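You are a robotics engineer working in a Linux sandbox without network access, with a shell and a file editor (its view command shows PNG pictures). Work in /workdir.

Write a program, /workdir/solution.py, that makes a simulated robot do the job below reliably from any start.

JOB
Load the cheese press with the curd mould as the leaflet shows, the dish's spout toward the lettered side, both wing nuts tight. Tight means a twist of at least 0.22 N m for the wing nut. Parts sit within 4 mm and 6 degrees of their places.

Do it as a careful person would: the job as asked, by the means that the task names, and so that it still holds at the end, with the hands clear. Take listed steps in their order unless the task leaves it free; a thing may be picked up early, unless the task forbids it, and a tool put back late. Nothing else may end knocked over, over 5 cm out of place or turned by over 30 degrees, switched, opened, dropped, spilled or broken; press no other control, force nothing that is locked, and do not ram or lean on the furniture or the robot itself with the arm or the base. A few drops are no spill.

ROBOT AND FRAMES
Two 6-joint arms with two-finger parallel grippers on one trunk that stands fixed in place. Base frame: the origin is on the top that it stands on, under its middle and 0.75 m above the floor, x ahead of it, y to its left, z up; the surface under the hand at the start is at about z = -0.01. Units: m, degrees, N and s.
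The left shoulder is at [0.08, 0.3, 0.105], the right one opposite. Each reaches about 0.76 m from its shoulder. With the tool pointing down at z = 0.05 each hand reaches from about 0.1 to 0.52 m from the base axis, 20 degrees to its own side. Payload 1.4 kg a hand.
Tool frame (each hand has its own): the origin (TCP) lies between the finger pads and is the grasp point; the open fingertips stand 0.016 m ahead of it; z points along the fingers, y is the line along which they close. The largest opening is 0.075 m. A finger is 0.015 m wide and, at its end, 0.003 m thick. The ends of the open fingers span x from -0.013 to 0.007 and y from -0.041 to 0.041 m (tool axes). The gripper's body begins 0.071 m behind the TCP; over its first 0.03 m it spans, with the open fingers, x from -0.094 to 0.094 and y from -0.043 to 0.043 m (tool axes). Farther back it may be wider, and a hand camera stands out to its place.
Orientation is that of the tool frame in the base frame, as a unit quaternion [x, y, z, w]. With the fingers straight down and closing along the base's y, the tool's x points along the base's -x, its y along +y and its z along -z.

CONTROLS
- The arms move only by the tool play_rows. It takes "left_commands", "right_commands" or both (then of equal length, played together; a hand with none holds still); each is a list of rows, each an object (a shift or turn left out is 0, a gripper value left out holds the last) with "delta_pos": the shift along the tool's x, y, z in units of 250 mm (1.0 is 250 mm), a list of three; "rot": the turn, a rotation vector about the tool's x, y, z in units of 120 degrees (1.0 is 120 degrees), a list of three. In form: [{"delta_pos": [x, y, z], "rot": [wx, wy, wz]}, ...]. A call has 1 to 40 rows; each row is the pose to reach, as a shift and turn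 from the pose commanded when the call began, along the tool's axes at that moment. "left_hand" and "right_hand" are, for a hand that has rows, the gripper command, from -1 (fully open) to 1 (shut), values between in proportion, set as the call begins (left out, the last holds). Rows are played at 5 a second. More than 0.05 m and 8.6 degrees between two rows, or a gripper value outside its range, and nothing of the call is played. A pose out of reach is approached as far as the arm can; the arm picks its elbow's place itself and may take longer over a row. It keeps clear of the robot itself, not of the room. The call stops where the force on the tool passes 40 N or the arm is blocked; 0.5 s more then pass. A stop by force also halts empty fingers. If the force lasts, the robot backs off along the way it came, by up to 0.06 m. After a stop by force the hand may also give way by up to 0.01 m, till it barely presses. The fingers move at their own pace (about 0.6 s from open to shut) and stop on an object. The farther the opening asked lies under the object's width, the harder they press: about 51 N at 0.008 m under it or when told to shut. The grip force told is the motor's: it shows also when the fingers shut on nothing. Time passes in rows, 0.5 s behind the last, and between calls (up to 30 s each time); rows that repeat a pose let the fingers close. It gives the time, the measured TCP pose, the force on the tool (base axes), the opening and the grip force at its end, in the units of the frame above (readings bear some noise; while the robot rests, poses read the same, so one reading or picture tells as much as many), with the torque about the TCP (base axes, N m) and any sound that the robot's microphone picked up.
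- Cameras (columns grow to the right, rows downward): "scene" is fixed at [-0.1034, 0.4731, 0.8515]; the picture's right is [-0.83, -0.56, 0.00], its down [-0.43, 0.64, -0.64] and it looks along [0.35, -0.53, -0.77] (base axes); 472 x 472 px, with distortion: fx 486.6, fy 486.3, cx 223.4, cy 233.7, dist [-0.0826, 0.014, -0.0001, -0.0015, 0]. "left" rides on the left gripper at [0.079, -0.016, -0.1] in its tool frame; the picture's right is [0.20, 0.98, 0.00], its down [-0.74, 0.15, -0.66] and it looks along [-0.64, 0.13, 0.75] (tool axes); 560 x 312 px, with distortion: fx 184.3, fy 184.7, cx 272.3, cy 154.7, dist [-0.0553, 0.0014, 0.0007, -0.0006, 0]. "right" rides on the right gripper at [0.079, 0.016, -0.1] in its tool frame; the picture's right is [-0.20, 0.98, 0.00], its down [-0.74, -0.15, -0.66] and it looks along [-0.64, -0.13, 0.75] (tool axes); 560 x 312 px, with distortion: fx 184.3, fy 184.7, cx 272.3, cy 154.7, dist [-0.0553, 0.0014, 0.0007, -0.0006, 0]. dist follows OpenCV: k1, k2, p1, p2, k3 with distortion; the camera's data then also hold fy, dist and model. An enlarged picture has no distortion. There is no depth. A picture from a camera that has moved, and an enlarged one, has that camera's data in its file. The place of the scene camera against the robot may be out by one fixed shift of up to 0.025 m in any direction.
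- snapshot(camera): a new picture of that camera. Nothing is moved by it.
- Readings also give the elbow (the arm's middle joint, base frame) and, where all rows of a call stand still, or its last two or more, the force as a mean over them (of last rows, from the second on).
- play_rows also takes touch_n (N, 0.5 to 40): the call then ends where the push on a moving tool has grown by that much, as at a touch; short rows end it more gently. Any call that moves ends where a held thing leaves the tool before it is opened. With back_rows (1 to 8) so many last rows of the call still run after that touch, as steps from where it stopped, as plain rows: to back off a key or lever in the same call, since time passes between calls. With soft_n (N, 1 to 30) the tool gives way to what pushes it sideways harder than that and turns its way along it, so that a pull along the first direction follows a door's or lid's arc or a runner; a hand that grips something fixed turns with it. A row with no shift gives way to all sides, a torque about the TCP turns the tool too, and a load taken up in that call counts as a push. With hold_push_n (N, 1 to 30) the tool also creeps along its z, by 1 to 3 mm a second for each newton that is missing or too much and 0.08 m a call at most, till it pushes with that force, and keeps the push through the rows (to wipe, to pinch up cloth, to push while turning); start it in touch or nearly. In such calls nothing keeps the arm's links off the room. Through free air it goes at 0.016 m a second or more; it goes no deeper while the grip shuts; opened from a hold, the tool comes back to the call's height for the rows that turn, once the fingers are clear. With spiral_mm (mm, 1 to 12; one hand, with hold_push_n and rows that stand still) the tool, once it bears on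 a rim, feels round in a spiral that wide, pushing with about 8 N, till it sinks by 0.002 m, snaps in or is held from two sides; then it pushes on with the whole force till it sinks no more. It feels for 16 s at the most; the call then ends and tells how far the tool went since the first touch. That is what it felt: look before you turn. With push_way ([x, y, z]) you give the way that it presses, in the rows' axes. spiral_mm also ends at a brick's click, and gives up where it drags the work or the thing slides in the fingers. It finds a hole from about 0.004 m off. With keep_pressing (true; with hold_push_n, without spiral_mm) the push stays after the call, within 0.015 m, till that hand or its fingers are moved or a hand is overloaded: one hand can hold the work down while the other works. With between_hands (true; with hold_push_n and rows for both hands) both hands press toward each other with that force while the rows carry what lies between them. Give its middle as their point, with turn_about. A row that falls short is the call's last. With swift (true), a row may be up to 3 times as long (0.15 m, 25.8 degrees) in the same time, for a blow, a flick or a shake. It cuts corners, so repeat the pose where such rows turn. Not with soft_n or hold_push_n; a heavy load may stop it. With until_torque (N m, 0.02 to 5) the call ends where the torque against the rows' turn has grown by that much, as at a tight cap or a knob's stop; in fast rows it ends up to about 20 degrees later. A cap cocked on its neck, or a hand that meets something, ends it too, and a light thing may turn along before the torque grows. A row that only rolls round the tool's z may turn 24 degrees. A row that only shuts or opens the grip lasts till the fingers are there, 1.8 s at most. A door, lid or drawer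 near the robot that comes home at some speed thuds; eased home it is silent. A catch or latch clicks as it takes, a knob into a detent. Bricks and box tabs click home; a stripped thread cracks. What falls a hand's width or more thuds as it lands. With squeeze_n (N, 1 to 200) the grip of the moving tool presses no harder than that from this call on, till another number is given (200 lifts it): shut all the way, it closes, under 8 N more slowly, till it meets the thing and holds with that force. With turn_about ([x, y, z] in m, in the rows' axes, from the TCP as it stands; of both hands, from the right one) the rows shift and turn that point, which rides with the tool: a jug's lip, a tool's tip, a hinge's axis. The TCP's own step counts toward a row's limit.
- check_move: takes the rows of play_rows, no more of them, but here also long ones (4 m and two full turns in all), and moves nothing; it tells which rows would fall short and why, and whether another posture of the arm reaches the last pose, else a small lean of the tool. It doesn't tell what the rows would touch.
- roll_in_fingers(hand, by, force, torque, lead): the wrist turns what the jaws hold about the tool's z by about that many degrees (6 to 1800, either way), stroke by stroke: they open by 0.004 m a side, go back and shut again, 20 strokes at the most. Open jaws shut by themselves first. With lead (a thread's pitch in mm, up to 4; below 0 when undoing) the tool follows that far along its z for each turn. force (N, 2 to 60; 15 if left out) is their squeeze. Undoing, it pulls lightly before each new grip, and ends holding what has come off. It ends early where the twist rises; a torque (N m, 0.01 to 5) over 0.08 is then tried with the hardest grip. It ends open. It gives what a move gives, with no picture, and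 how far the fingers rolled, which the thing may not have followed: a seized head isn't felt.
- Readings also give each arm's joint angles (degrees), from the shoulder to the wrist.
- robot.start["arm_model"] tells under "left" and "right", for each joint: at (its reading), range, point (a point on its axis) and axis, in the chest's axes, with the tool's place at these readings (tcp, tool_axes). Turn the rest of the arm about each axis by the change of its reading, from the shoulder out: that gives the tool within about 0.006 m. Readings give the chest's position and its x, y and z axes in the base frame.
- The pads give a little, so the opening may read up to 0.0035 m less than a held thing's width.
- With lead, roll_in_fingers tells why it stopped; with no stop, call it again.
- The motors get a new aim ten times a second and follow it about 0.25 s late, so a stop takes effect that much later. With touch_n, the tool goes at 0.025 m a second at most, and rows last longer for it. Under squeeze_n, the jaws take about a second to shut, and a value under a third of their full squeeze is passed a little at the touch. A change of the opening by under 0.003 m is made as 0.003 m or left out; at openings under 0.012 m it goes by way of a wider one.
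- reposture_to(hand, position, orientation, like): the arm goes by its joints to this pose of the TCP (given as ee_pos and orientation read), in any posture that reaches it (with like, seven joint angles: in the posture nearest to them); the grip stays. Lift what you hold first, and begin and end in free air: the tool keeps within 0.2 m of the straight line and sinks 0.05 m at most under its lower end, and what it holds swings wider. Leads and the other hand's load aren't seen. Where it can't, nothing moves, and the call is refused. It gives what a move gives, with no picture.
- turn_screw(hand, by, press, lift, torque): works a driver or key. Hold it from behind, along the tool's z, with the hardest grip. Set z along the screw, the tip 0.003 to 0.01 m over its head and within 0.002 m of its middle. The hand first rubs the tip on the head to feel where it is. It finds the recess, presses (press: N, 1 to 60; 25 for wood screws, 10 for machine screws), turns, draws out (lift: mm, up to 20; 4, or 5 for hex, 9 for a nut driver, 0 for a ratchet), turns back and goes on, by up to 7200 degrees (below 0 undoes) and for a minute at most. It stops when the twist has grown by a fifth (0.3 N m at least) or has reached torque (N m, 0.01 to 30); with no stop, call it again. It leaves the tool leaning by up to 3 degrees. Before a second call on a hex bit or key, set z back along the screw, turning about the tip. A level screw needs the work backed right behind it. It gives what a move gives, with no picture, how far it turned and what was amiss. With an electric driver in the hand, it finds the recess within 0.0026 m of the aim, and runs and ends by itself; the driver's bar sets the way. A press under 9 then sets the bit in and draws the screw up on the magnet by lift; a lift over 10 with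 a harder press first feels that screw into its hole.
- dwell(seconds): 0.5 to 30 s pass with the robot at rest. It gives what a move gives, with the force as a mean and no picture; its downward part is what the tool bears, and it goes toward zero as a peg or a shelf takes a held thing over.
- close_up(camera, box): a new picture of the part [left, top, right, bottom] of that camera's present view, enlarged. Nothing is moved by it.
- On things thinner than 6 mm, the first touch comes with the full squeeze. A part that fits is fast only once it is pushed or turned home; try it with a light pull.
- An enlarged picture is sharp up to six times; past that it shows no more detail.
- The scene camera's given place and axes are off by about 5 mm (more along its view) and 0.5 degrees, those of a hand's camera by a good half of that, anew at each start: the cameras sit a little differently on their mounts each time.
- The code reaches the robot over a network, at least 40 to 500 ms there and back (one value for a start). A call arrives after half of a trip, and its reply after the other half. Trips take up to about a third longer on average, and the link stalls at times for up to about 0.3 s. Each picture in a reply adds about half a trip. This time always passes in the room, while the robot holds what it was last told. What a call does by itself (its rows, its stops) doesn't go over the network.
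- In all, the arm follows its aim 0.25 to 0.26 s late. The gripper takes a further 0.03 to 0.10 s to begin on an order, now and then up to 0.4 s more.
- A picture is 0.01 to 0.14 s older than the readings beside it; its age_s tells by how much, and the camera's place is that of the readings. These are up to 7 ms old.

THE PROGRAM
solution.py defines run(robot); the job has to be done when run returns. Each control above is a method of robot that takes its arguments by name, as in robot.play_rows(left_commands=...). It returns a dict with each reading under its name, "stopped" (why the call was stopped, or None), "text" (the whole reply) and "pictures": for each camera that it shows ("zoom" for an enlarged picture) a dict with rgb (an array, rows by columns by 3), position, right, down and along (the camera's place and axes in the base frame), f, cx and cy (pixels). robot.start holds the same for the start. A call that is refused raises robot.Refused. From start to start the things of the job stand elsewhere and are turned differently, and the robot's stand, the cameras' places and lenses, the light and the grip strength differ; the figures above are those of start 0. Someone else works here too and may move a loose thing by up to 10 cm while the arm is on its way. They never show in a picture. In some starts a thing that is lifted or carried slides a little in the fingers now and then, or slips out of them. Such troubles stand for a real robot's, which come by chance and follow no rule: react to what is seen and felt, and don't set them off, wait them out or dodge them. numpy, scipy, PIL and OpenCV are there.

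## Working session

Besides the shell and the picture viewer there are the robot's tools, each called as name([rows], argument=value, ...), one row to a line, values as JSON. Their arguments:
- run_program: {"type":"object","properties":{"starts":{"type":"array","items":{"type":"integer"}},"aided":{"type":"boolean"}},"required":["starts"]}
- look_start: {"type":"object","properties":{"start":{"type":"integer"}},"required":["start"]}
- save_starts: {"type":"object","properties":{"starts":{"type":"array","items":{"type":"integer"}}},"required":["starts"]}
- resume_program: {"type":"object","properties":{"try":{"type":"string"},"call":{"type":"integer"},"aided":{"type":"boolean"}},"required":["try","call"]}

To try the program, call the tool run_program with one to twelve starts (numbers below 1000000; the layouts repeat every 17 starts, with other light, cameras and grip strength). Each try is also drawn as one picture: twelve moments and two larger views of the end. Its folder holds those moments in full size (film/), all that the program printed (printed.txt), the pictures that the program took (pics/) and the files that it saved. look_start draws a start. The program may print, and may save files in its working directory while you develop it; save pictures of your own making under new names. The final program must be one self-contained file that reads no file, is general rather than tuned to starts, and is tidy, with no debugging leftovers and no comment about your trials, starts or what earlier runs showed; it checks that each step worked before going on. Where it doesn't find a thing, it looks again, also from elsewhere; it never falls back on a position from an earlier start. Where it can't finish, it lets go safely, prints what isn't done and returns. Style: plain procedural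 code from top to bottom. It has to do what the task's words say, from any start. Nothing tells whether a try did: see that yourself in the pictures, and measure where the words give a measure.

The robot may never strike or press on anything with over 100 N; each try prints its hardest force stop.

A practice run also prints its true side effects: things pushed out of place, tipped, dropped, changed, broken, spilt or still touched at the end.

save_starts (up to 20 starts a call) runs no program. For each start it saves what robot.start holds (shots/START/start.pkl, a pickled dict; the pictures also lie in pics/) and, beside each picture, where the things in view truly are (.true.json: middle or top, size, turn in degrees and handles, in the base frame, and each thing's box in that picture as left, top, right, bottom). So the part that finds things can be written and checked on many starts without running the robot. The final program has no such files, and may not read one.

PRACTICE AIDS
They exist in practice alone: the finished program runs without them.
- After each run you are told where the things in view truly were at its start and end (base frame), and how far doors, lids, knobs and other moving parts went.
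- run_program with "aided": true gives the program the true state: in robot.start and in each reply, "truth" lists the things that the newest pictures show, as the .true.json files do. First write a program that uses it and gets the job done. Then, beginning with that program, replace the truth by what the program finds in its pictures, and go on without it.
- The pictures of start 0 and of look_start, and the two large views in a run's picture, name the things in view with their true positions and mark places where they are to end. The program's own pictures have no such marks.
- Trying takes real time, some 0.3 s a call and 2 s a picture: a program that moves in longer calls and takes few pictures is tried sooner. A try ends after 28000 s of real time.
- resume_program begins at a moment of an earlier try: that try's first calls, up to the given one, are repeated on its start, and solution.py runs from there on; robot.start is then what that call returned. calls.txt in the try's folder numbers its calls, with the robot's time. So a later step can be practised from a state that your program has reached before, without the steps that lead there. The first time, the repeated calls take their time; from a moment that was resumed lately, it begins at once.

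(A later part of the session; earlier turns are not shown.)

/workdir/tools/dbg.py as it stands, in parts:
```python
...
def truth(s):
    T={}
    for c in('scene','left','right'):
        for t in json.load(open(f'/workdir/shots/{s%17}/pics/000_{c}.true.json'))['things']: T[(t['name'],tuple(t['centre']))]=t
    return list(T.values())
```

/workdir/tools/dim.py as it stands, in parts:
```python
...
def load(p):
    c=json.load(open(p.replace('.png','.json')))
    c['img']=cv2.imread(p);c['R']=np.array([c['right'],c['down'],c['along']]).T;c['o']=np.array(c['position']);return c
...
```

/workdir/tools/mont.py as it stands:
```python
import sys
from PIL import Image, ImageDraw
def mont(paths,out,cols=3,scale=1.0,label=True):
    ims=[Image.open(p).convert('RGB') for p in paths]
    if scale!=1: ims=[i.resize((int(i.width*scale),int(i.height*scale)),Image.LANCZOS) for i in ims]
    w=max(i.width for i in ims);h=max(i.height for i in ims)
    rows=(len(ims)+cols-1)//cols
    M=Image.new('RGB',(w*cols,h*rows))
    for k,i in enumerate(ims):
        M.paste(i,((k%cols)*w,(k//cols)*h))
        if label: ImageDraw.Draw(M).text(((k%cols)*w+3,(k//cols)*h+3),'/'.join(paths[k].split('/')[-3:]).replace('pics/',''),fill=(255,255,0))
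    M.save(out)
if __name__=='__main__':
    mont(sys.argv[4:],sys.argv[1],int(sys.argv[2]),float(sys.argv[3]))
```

```bash
cd /workdir && cat src/c_vision.py
```

```text
# ---------------------------------------------------------------- pictures

def make_view(picture):
    T = np.eye(4)
    u, _, vt = np.linalg.svd(np.array([picture['right'], picture['down'], picture['along']]).T)
    T[:3, :3], T[:3, 3] = u @ vt, picture['position']
    rgb = np.asarray(picture['rgb'], np.float32) / 255
    lab = cv2.GaussianBlur(cv2.cvtColor(rgb, cv2.COLOR_RGB2LAB), (0, 0), 0.9)
    return dict(T=T, lab=lab, rgb=rgb, f=np.array([picture['f'], picture.get('fy', picture['f'])]),
                centre=np.array([picture['cx'], picture['cy']]), dist=picture.get('dist'), cover=[])


def pixel(view, P):
    q = carry(inv(view['T']), P)
    xy = q[..., :2] / np.maximum(q[..., 2:], 1e-3)
    if view['dist'] is not None:
        r2 = np.minimum(np.sum(xy ** 2, -1, keepdims=True), 5.0)
        xy = xy * (1 + view['dist'][0] * r2 + view['dist'][1] * r2 ** 2)
    return xy * view['f'] + view['centre']


def in_picture(view, uv, border=2):
    h, w = view['lab'].shape[:2]
    return np.all((uv >= border) & (uv < (w - 1 - border, h - 1 - border)), axis=-1)


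def sample(image, uv):
    uv = np.asarray(uv, np.float32)
    return cv2.remap(image, uv[..., 0], uv[..., 1], cv2.INTER_LINEAR, borderMode=cv2.BORDER_REPLICATE)


def traced(view, body, T, others=()):
    """The body's visible edge points at pose T: place, pixel, outward normal in the picture, light side."""
    eye = view['T'][:3, 3]
    P, along, out, light = outline(body, carry(inv(T), eye))
    P, along, out = carry(T, P), along @ T[:3, :3].T, out @ T[:3, :3].T
    uv = pixel(view, P)
    shown = in_picture(view, uv, 4)
    for other, U in list(others) + view['cover']:
        shown &= ~hidden(other, carry(inv(U), eye), carry(inv(U), P))
    way = pixel(view, P + 1e-4 * along) - uv
    normal = unit(way[:, ::-1] * (1, -1))
    normal *= np.sign(np.sum(normal * (pixel(view, P + 1e-4 * out) - uv), 1) + 1e-12)[:, None]
    return P[shown], uv[shown], normal[shown], light[shown]


def edge_profiles(view, uv, normal, light, reach):
    """Across each edge point: where the picture has edges that run the same way, and how clear they are."""
    s = np.arange(-np.ceil(reach) - 1, np.ceil(reach) + 1.1, 1.0)
    spots = uv[:, None] + normal[:, None] * s[:, None]
    side = 1.5 * normal[:, None, ::-1] * (1, -1)
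    a, b, c = (sample(view['lab'], spots + k * side) for k in (-1, 0, 1))
    across = np.gradient(a + b + c, axis=1) / 3
    size = np.linalg.norm(across, axis=2)
    lengthwise = np.linalg.norm(c - a, axis=2) / 3
    clear = size ** 2 / (size ** 2 + 1.5 ** 2 + 3 * lengthwise ** 2) * (0.6 + 0.4 * size / (size + 5))
    clear *= np.where(light[:, None] * across[..., 0] < 0, 0.1, 1.0)
    left, mid, right = size[:, :-2], size[:, 1:-1], size[:, 2:]
    peak = (mid >= left) & (mid > right) & in_picture(view, spots[:, 1:-1], 1)
    where = s[1:-1] + np.clip(0.5 * (right - left) / np.maximum(2 * mid - left - right, 1e-6), -0.5, 0.5)
    return where, clear[:, 1:-1] * peak


def refine(views, body, T, slack, reach=0.006, others=(), anchor=None):
    """Fits the body's edges to the pictures from pose T on.

    slack tells how far (m, m, m, degrees, degrees, degrees) the pose may be from
    anchor. Gives the pose, the share of its edges that were found, and the
    information that the pictures hold on the pose.
    """
    anchor = T if anchor is None else anchor
    prior = np.diag(1 / np.maximum(slack, 1e-6) ** 2)
    share, info = 0.0, np.zeros((6, 6))
    for width in np.r_[np.geomspace(reach, 0.0008, 5), 0.0004]:
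        rows = []
        for view in views:
            P, uv, normal, light = traced(view, body, T, others)
            if len(P) < 4:
                continue
            rate = np.stack([np.sum((pixel(view, P + 1e-4 * e) - uv) * normal, 1) / 1e-4 for e in np.eye(3)], 1)
            J = np.c_[rate, np.radians(np.cross(P - T[:3, 3], rate))]
            spread = np.maximum(0.5 * width * np.linalg.norm(rate, axis=1), 0.8)
            rows.append((J, spread, *edge_profiles(view, uv, normal, light, min(2.5 * spread.max() + 1, 60))))
        if not rows:
            return T, 0.0, np.zeros((6, 6))
        step, offset = np.zeros(6), gap(anchor, T)
        for _ in range(8):
            info, pull, found = np.zeros((6, 6)), np.zeros(6), []
            for J, spread, where, clear in rows:
                miss = where - (J @ step)[:, None]
                vote = clear * np.exp(-0.5 * (miss / spread[:, None]) ** 2)
                total = vote.sum(1)
                weight = total / (total + 0.3) / (3 * spread ** 2)
                info += J.T @ (J * weight[:, None])
                pull += J.T @ (weight * np.sum(vote * miss, 1) / (total + 1e-9))
                found.append(np.max(clear * np.exp(-0.5 * (miss / (spread[:, None] + 0.4)) ** 4), 1))
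            step += np.linalg.solve(info + prior, pull - prior @ (offset + step))
        T, share = nudged(T, step), float(np.mean(np.concatenate(found)))
    return T, share, info


def slide(view, body, T, span, turns=(0,), others=(), keep=3):
    """The best few poses for the body's edges within span of T, shifted level and turned about the vertical."""
    scale = view['f'][0] / np.linalg.norm(T[:3, 3] - view['T'][:3, 3])
    pitch = max(span / 14, 1.2 / scale)
    lab = cv2.GaussianBlur(view['lab'], (0, 0), max(0.5, 0.25 * pitch * scale))
    field = cv2.GaussianBlur(edge_field(lab), (0, 0), 0.5 * pitch * scale)
    n = int(np.ceil(span / pitch))
    grid = np.stack(np.meshgrid(*[np.arange(-n, n + 1) * pitch] * 2, [0.0]), -1).reshape(-1, 3)
    tried = []
    for angle in turns:
        U = nudged(T, np.r_[0, 0, 0, 0, 0, angle])
        P, _, normal, light = traced(dict(view, lab=np.empty((10 ** 5, 10 ** 5, 0)), centre=view['centre'] + 5e4), body, U, others)
        if len(P) < 8:
            continue
        P, normal = P[::len(P) // 150 + 1], normal[::len(P) // 150 + 1]
        uv = pixel(view, P + grid[:, None])
        double = np.c_[normal[:, 0] ** 2 - normal[:, 1] ** 2, 2 * normal[:, 0] * normal[:, 1]]
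        score = np.mean(np.sum(sample(field, uv) * double, 2) * in_picture(view, uv), 1)
        tried += [(score[k], np.r_[grid[k], 0, 0, angle]) for k in np.argsort(-score)[:40]]
    best = []
    for _, step in sorted(tried, key=lambda t: -t[0]):
        if all(np.linalg.norm(step[:2] - b[:2]) > 2.5 * pitch or abs(step[5] - b[5]) > 12 for b in best):
            best.append(step)
            if len(best) == keep:
                break
    return [nudged(T, step) for step in best]


def edge_field(lab):
    """Thin edges as vectors of twice their direction's angle, so that either light side counts alike."""
    gx, gy = (cv2.Sobel(lab, cv2.CV_32F, *k, scale=0.125) for k in ((1, 0), (0, 1)))
    field = np.dstack([np.sum(gx * gx - gy * gy, 2), np.sum(2 * gx * gy, 2)])
    power = np.sum(gx * gx + gy * gy, 2)
    return field / (power + cv2.GaussianBlur(power, (0, 0), 3) + 1.0)[..., None]


def plan_view(view, z, pitch):
    """The picture as seen from straight above, true for things at height z, and each cell's place."""
    X, Y = np.meshgrid(np.arange(-0.15, 0.80, pitch), np.arange(-0.92, 0.92, pitch))
    P = np.dstack([X, Y, np.full_like(X, z)])
    uv = pixel(view, P)
    seen = in_picture(view, uv) & (carry(inv(view['T']), P)[..., 2] > 0.03)
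    scale = view['f'][0] / abs(view['T'][2, 3] - z)
    return sample(cv2.GaussianBlur(view['lab'], (0, 0), max(0.3, 0.25 * pitch * scale)), uv), seen, P


def likeness(kind, lab):
    """From 0 to 1, how well colours suit the part's top."""
    L, a, b = lab[..., 0], lab[..., 1], lab[..., 2]
    chroma = np.hypot(a, b)
    if kind == 'follower':
        return np.clip((-b - 10) / 12, 0, 1)
    if kind == 'nut':
        return np.clip((b - 16) / 16, 0, 1) * np.clip((b - a) / 12, 0, 1)
    if kind in ('dish', 'mould'):
        return np.clip((L - 25) / 25, 0, 1) * np.clip((38 - chroma) / 14, 0, 1) * np.clip((b + 25) / 10, 0, 1)
    if kind == 'block':
        return np.clip((a + b + 4) / 10, 0, 1)
    return np.clip((a + b - 2) / 12, 0, 1) * np.clip((L - 15) / 15, 0, 1)


# The height of each part's clearest level outline, and the turns that are searched.
OUTLINES = dict(press=(0.030, range(-90, 90, 4)), dish=(0.020, [0]), mould=(0.080, [0]), follower=(0.008, [0]),
                block=(0.050, [0]), bar=(0.018, range(-90, 90, 3)), nut=(0.011, [0]))


def sightings(view, kind, table, count):
    """The likeliest places of a part anywhere on the table, as (score, pose), best first."""
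    z, turns = OUTLINES[kind]
    pitch = 0.002 if kind in ('nut', 'block') else 0.003
    lab, seen, P = plan_view(view, table + z, pitch)
    colour = likeness(kind, lab).astype(np.float32)
    if kind == 'nut':
        yellow = np.where(seen, lab[..., 2] + 30 * colour, 0).astype(np.float32)
        spot = yellow - cv2.morphologyEx(yellow, cv2.MORPH_OPEN, np.ones((17, 17), np.uint8))
        best = cv2.GaussianBlur(spot, (0, 0), 3.5) / 40
        angle = np.zeros_like(best)
    else:
        field = cv2.GaussianBlur(edge_field(lab) * seen[..., None], (0, 0), 0.8).astype(np.float32)
        e = SHAPES[kind]['edges']
        e = e[(np.abs(e[:, 2] - z) < 0.0045) & (e[:, 5] == 0)]
        if kind == 'dish':
            e = e[np.hypot(e[:, 0], e[:, 1]) < 0.059]
        n = int(np.hypot(e[:, 0], e[:, 1]).max() / pitch) + 2
        best, angle = np.zeros(seen.shape, np.float32), np.zeros(seen.shape)
        for a in turns:
            R = turn(z=a)
            cells = np.round(carry(R, e[:, :3]) / pitch).astype(int) + n
            across = 2 * (np.arctan2(e[:, 4], e[:, 3]) + np.radians(a + 90))
            score = 0
            for k, part in enumerate((np.cos(across), np.sin(across))):
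                kernel = np.zeros((2 * n + 1, 2 * n + 1), np.float32)
                np.add.at(kernel, (cells[:, 1], cells[:, 0]), part / len(e))
                score = score + cv2.filter2D(field[..., k], -1, kernel, borderType=cv2.BORDER_CONSTANT)
            angle[score > best] = a
            best = np.maximum(best, score)
        best = 3 * best * (0.2 + 0.8 * cv2.blur(colour, (9, 9)))
    best = best * seen * (np.hypot(P[..., 0] - 0.06, np.abs(P[..., 1]) - 0.3) < 0.70)
    found = []
    for _ in range(count):
        k = np.unravel_index(np.argmax(best), best.shape)
        if best[k] <= 0:
            break
        found.append((float(best[k]), shift(P[k][0], P[k][1], table) @ turn(z=angle[k])))
        best[np.linalg.norm(P - P[k], axis=2) < 0.035] = 0
    return found
```

```bash
cd /workdir && cat dev/base1.py dev/e5.py tools/dbg.py
```

```text
import pickle,time
np.set_printoptions(precision=4,suppress=True,linewidth=160)
NOW={};LOG=[]
def note(r,tag=''):
    NOW.update({k:v for k,v in r.items() if k!='pictures'})
    LOG.append((tag,dict(NOW),{c:{k:v for k,v in p.items() if k!='rgb'} for c,p in r.get('pictures',{}).items()}))
    return r
def pose(h):
    T=np.eye(4);T[:3,:3]=Rotation.from_quat(NOW[h+'_orientation']).as_matrix();T[:3,3]=NOW[h+'_ee_pos'];return T
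def play(robot,h,Ts,tag='move',**kw):
    I=inv(pose(h))
    rows=[{'delta_pos':list((I@T)[:3,3]/.25),'rot':list(rotvec(I@T)/120)} for T in Ts]
    return note(robot.play_rows(**{h+'_commands':rows},**kw),tag)
def move(robot,h,B,lean=True,**kw):
    A=pose(h);g=gap(A,B)
    r0,r1=joints(h,A)[0][5],joints(h,B)[0][5]
    n=int(max(1,np.ceil(np.linalg.norm(g[:3])/.03),np.ceil(np.linalg.norm(g[3:])/6)))
    if abs(r1-r0)>100:
        mid=nudged(A,np.r_[g[:3]/2,0,0,0]);mid=shift(*mid[:3,3])@turn(z=bearing(h,mid[:3,3])+ARMS[h]['side']*(r0+r1)/2)@DOWN
        move(robot,h,leaned(h,mid));return move(robot,h,B,**kw)
    Ts=[nudged(A,g*min(k,n)/n) for k in range(1,n+2)]
    if lean: Ts=[leaned(h,T,room=1.5) if k<n-1 else T for k,T in enumerate(Ts)]
    return play(robot,h,Ts,**kw)
def save():
    pickle.dump(LOG,open('log.pkl','wb'))
def zoom(robot,name,view,P,pad=6):
    uv=pixel(view,P);H,W=view['lab'].shape[:2]
    lo=np.clip(uv.min(0)-pad,0,(W-20,H-20));hi=np.clip(uv.max(0)+pad,lo+20,(W,H))
    return make_view(note(robot.close_up(camera=name,box=[int(v) for v in np.r_[lo,hi]]),'zoom')['pictures']['zoom'])
CMD={}
def send(robot,h,Ts,tag,**kw):
    I=inv(CMD[h])
    rows=[{'delta_pos':list((I@T)[:3,3]/.25),'rot':list(rotvec(I@T)/120)} for T in Ts]
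    r=robot.play_rows(**{h+'_commands':rows},**kw);CMD[h]=Ts[-1];r['cmd']=Ts[-1]
    return note(r,tag)
def fk(h,q):
    a=ARMS[h];s=a['side']
    return shift(*a['foot'],0)@turn(z=-s*q[0])@shift(a['shoulder'][0],0,a['shoulder'][1])@turn(y=q[1])@shift(z=a['upper'])@turn(y=q[2]+a['crank'])@shift(z=a['fore'])@turn(y=q[3]-a['crank'])@shift(z=a['link'])@turn(x=-s*(q[4]-90))@turn(z=-s*q[5])@shift(*-a['wrist'])
def run(robot):
    note(robot.start);learn_arms(robot.start)
    rng=np.random.default_rng(0)
    for h in HANDS:
        CMD[h]=pose(h)
        q0=joints(h,shift(.33,.3*ARMS[h]['side'],.2)@turn(y=-15)@DOWN)[0]
        A=CMD[h];g=gap(A,fk(h,q0));send(robot,h,[nudged(A,g*k/6) for k in range(1,7)],'go')
        if h=='left':
          for d in np.r_[np.arange(0,3.1,.25),np.arange(3,-3.1,-.25),np.arange(-3,0.1,.25)]:
            send(robot,h,[fk(h,q0+d*np.array([1,1,-1,1,1,1]))],'ramp')
          for k in range(4): note(robot.dwell(seconds=2),'dwell')
        for k in range(14):
            q=q0+rng.normal(0,1,6)*[6,4,4,2,6,12]
            A=CMD[h];g=gap(A,fk(h,q));Ts=[nudged(A,g*k/8) for k in range(1,9)]
            send(robot,h,Ts,'rand')
            if k%2:
                w=np.array([1.5,1.5,-1.5,2.5,2.5,2.5])
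                send(robot,h,[fk(h,q+w*a) for a in (1,-.8,.65,-.5,.4,-.3,.2,-.1,0)],'dither')
    save()
import json,pickle,glob,sys
def load_src(*names):
    g={}
    for p in sorted(glob.glob('/workdir/src/*.py')):
        if not names or p.split('/')[-1][0] in names: exec(compile(open(p).read(),p,'exec'),g)
    return g
import numpy as np,cv2
np.set_printoptions(precision=4,suppress=True,linewidth=160)
def picture(p):
    c=json.load(open(p.replace('.png','.json')));c['rgb']=cv2.imread(p)[...,::-1].copy();return c
def draw(g,view,items,s=1,gain=1.0,others=()):
    im=np.clip(view['rgb'][...,::-1]*255*gain,0,255).astype(np.uint8)
    im=cv2.resize(im,None,fx=s,fy=s,interpolation=cv2.INTER_CUBIC)
    cols=[(0,0,255),(0,255,0),(255,255,0),(255,0,255),(0,255,255),(255,128,0),(0,128,255),(255,255,255)]
    for k,(b,T) in enumerate(items):
        b=g['SHAPES'][b] if isinstance(b,str) else b
        for p in (g['traced'](view,b,T,others)[1]+.5)*s-.5:
            x,y=int(round(p[0])),int(round(p[1]));im[y:y+(2 if s>1 else 1),x:x+2]=cols[k%8]
    return im
def sheet(ims,path,cols=3,labels=None):
    h=max(i.shape[0] for i in ims);w=max(i.shape[1] for i in ims);M=np.zeros((h*((len(ims)+cols-1)//cols),w*cols,3),np.uint8)
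    for k,i in enumerate(ims):
        y,x=k//cols*h,k%cols*w;M[y:y+i.shape[0],x:x+i.shape[1]]=i
        if labels: cv2.putText(M,str(labels[k]),(x+3,y+14),0,.45,(0,255,255),1)
    cv2.imwrite(path,M)
def truth(s):
    T={}
    for c in('scene','left','right'):
        for t in json.load(open(f'/workdir/shots/{s%17}/pics/000_{c}.true.json'))['things']: T[(t['name'],tuple(t['centre']))]=t
    return list(T.values())
```

View /workdir/start0/pics/000_scene.png

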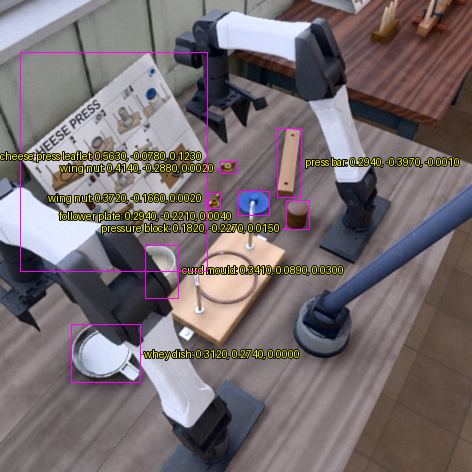

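```bash
cd /workdir && for d in runs/*; do echo $d $(ls $d/pics | grep png | wc -l); done; ls runs/002_start0 runs/002_start0/pics | head -60; ls runs/003_start0/pics | grep png; python3 -c "
import pickle
s=pickle.load(open('shots/0/start.pkl','rb'))
print(s.keys());print(s['text'][:3000])
print(s['arm_model']['left'])"
```

```text
runs/002_start0 13
runs/003_start0 19
runs/004_start11 15
runs/005_start11 48
runs/005_start12 48
runs/005_start4 26
runs/006_start13 15
runs/007_start11 3
runs/007_start12 3
runs/002_start0:
calls.txt
film
film.png
pics
printed.txt
solution.py

runs/002_start0/pics:
000_left.json
000_left.png
000_right.json
000_right.png
000_scene.json
000_scene.png
001_zoom.json
001_zoom.png
002_zoom.json
002_zoom.png
003_zoom.json
003_zoom.png
004_zoom.json
004_zoom.png
005_zoom.json
005_zoom.png
006_zoom.json
006_zoom.png
007_zoom.json
007_zoom.png
008_zoom.json
008_zoom.png
009_zoom.json
009_zoom.png
010_zoom.json
010_zoom.png
000_left.png
000_right.png
000_scene.png
002_scene.png
003_zoom.png
004_zoom.png
005_zoom.png
006_zoom.png
007_zoom.png
012_right.png
013_zoom.png
018_right.png
019_zoom.png
023_right.png
024_zoom.png
029_right.png
030_zoom.png
031_zoom.png
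032_zoom.png
dict_keys(['stopped', 'text', 'time', 'left_ee_pos', 'left_orientation', 'left_contact_force', 'left_wrist_torque', 'left_opening', 'left_grip_force', 'left_joint angles', 'left_elbow', 'right_ee_pos', 'right_orientation', 'right_contact_force', 'right_wrist_torque', 'right_opening', 'right_grip_force', 'right_joint angles', 'right_elbow', 'chest position', 'chest axes', 'pictures', 'arm_model'])
time: 0.0
left_ee_pos: [0.3964, 0.2938, 0.1134]
left_orientation: [-0.001, 1.0, -0.005, -0.003]
left_contact_force: [-0.6, -0.2, -0.4]
left_wrist_torque: [0.01, 0.03, 0.01]
left_opening: 0.0751
left_grip_force: 0.0
left_joint angles: [0.6, 24.6, 0.0, 77.2, 78.6, 89.3, 0.8]
left_elbow: [0.19, 0.299, 0.3449]
right_ee_pos: [0.3983, -0.2945, 0.1242]
right_orientation: [0.002, 1.0, 0.005, -0.005]
right_contact_force: [-0.8, 0.3, 0.3]
right_wrist_torque: [0.02, -0.02, -0.01]
right_opening: 0.0751
right_grip_force: 0.1
right_joint angles: [0.5, 25.4, 0.0, 73.7, 81.5, 89.4, 0.7]
right_elbow: [0.1932, -0.2989, 0.343]
chest position: [0.0001, -0.0001, 0.1049]
chest axes: [[1.0, 0.0, 0.0], [0.0, 1.0, 0.0], [0.0, 0.0, 1.0]]
{'at': [0.62, 24.63, 0.0, 77.21, 78.59, 89.35, 0.76], 'range': [[-148.0, 173.0], [-88.0, 118.0], [0.0, 0.0], [2.0, 175.0], [-88.0, 88.0], [2.0, 178.0], [-118.0, 118.0]], 'point': [[0.06, 0.3, -0.0409], [0.08, 0.2998, 0.0], [0.08, 0.2998, 0.0], [0.19, 0.2986, 0.24], [0.4421, 0.2959, 0.2485], [0.4811, 0.2955, 0.1742], [0.4413, 0.2955, 0.1392]], 'axis': [[0.0, 0.0, -1.0], [0.0108, 0.9999, 0.0], [0.0, 0.0, 0.0], [0.0108, 0.9999, 0.0], [0.0108, 0.9999, 0.0], [0.9999, -0.0108, -0.0076], [0.0077, 0.0113, 0.9999]], 'slides': [False, False, False, False, False, False, False], 'tcp': [0.3963, 0.2939, 0.0085], 'tool_axes': [[-1.0, -0.0024, 0.0077], [-0.0025, 0.9999, -0.0113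], [-0.0077, -0.0113, -0.9999]]}
```

```bash
cd /workdir && python3 -c "
import sys;sys.path.insert(0,'tools')
from dbg import *
for s in range(17):
    print(s, '; '.join('%s %s %s'%(t['name'].split()[-1][:5],np.round(t['centre'],3).tolist(),t.get('yaw',t.get('turn'))) for t in truth(s)))
print(truth(0)[0])"
```

```text
0 dish [0.312, 0.274, 0.0] -94.0; mould [0.341, 0.089, 0.03] -20.0; plate [0.294, -0.221, 0.004] -179.0; block [0.182, -0.227, 0.015] 88.0; bar [0.294, -0.397, -0.001] -66.0; nut [0.372, -0.166, 0.002] 91.0; nut [0.414, -0.288, 0.002] 56.0; leafl [0.563, -0.078, 0.123] -85.0
1 dish [0.192, 0.458, 0.009] 132.0; mould [0.208, 0.275, 0.039] 108.0; plate [0.412, 0.059, 0.013] 13.0; block [0.138, -0.126, 0.024] -136.0; bar [0.431, -0.197, 0.008] 6.0; nut [0.443, 0.232, 0.011] -82.0; nut [0.606, -0.011, 0.011] -149.0; leafl [0.653, 0.266, 0.132] -97.0
2 dish [0.216, 0.334, 0.005] 38.0; mould [0.416, 0.234, 0.035] 81.0; plate [0.491, -0.1, 0.009] 47.0; block [0.347, -0.135, 0.02] -6.0; bar [0.178, -0.189, 0.004] -65.0; nut [0.212, 0.042, 0.007] -51.0; nut [0.286, -0.21, 0.007] -45.0; leafl [0.605, 0.216, 0.128] -78.0
3 dish [0.345, 0.063, 0.008] -79.0; mould [0.397, -0.259, 0.038] -1.0; plate [0.423, -0.554, 0.012] -107.0; block [0.381, -0.451, 0.023] 60.0; bar [0.029, -0.546, 0.007] -89.0; nut [0.367, -0.7, 0.01] 50.0; nut [0.182, -0.682, 0.01] 103.0
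4 dish [0.278, 0.055, 0.007] -131.0; mould [0.167, -0.159, 0.037] -108.0; plate [0.471, -0.394, 0.011] 101.0; block [0.163, -0.571, 0.022] 123.0; bar [0.224, -0.468, 0.006] -5.0; nut [0.429, -0.191, 0.009] 112.0; nut [0.434, -0.576, 0.009] 146.0
5 dish [0.176, 0.524, 0.005] 10.0; mould [0.41, 0.303, 0.035] 160.0; plate [0.041, 0.109, 0.009] 34.0; block [0.203, 0.071, 0.02] -91.0; bar [0.337, -0.072, 0.004] 55.0; nut [0.145, 0.236, 0.006] -63.0; nut [0.348, 0.134, 0.006] 21.0; leafl [0.611, 0.364, 0.127] -90.0
6 dish [0.147, -0.069, 0.007] -71.0; mould [0.38, 0.159, 0.037] 143.0; plate [0.306, -0.33, 0.011] -6.0; block [0.411, -0.24, 0.022] -104.0; bar [0.115, -0.509, 0.006] 43.0; nut [0.429, -0.129, 0.009] -135.0; nut [0.155, -0.194, 0.009] -38.0; leafl [0.643, -0.129, 0.13] -103.0
7 dish [0.169, 0.162, 0.003] 117.0; mould [0.147, -0.024, 0.033] -171.0; plate [0.427, -0.233, 0.007] 83.0; block [0.141, -0.406, 0.018] 8.0; bar [0.517, -0.414, 0.002] 166.0; nut [0.106, -0.16, 0.005] -55.0; nut [0.174, -0.18, 0.005] -103.0; leafl [0.629, -0.056, 0.126] -85.0
8 dish [0.238, 0.382, 0.007] 161.0; mould [0.437, 0.265, 0.037] -158.0; plate [0.23, -0.205, 0.011] -38.0; block [0.217, -0.102, 0.022] -134.0; bar [0.425, -0.319, 0.006] 77.0; nut [0.19, -0.002, 0.008] -180.0; nut [0.303, -0.308, 0.008] -160.0; leafl [0.661, 0.024, 0.129] -96.0
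9 dish [0.268, 0.385, 0.007] -104.0; mould [0.404, 0.231, 0.037] -8.0; plate [0.158, 0.162, 0.011] -61.0; block [0.452, -0.141, 0.022] -19.0; bar [0.398, -0.293, 0.006] -138.0; nut [0.32, -0.112, 0.008] 109.0; nut [0.137, -0.003, 0.008] 156.0; leafl [0.602, 0.217, 0.129] -76.0
10 dish [0.211, 0.182, 0.003] 31.0; mould [0.435, 0.044, 0.033] 29.0; plate [0.094, -0.158, 0.007] -70.0; block [0.201, -0.037, 0.018] -2.0; bar [0.329, -0.345, 0.002] -83.0; nut [0.158, -0.314, 0.005] 110.0; nut [0.479, -0.12, 0.005] 137.0; leafl [0.661, -0.038, 0.126] -98.0
11 dish [0.296, 0.28, 0.0] -126.0; mould [0.151, 0.051, 0.03] 113.0; plate [0.13, -0.117, 0.004] -88.0; block [0.332, -0.166, 0.015] 48.0; bar [0.465, -0.113, -0.001] 62.0; nut [0.208, -0.378, 0.002] -30.0; nut [0.265, -0.231, 0.002] 80.0; leafl [0.662, 0.064, 0.123] -92.0
12 dish [0.257, 0.326, 0.005] -132.0; mould [0.432, 0.342, 0.035] -54.0; plate [0.221, -0.193, 0.009] 62.0; block [0.469, -0.024, 0.02] -56.0; bar [0.263, -0.34, 0.004] 14.0; nut [0.383, -0.253, 0.006] 179.0; leafl [0.641, 0.103, 0.127] -94.0
13 dish [0.331, 0.332, 0.003] -107.0; mould [0.161, 0.111, 0.033] -86.0; plate [0.465, 0.102, 0.007] 107.0; block [0.43, -0.315, 0.018] -12.0; bar [0.421, -0.119, 0.002] 95.0; nut [0.064, -0.147, 0.005] -165.0; nut [0.321, -0.222, 0.005] 47.0; leafl [0.659, 0.11, 0.126] -89.0
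14 dish [0.407, 0.375, 0.005] 44.0; mould [0.403, 0.202, 0.035] 90.0; plate [0.416, -0.012, 0.009] 60.0; block [0.032, -0.123, 0.02] 11.0; bar [0.255, -0.346, 0.004] -4.0; nut [0.193, -0.18, 0.007] -123.0; nut [0.392, -0.185, 0.007] 37.0; leafl [0.624, -0.076, 0.128] -87.0
15 dish [0.283, 0.343, 0.004] -28.0; mould [0.448, 0.205, 0.034] -88.0; plate [0.473, -0.035, 0.008] -94.0; block [0.174, -0.14, 0.019] -104.0; bar [0.479, -0.296, 0.003] 93.0; nut [0.46, 0.102, 0.005] -112.0; nut [0.269, -0.125, 0.005] 44.0; leafl [0.692, 0.096, 0.127] -90.0
16 dish [0.235, 0.25, 0.007] 158.0; mould [0.464, 0.056, 0.037] 36.0; plate [0.442, -0.161, 0.011] 12.0; block [0.135, 0.031, 0.022] 27.0; bar [0.249, -0.243, 0.006] 167.0; nut [0.211, -0.008, 0.009] -73.0; leafl [0.662, 0.053, 0.13] -87.0
{'name': 'whey dish', 'centre': [0.312, 0.274, 0.0], 'size': [0.116, 0.146, 0.02], 'yaw': -94.0, 'tilt': 0, 'foot_top_z': [-0.01, 0.01]}
```

```bash
cd /workdir && python3 tools/mont.py /tmp/a.png 3 1 runs/003_start0/pics/003_zoom.png runs/003_start0/pics/004_zoom.png runs/003_start0/pics/005_zoom.png runs/003_start0/pics/006_zoom.png runs/003_start0/pics/007_zoom.png runs/002_start0/pics/001_zoom.png; python3 tools/mont.py /tmp/b.png 3 1 runs/003_start0/pics/01*.png runs/003_start0/pics/02*.png runs/003_start0/pics/03*.png; python3 tools/mont.py /tmp/c.png 5 0.7 shots/*/pics/000_scene.png; ls -d shots/*
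```

```text
shots/0
shots/1
shots/10
shots/11
shots/12
shots/13
shots/14
shots/15
shots/16
shots/2
shots/3
shots/4
shots/5
shots/6
shots/7
shots/8
shots/9
```

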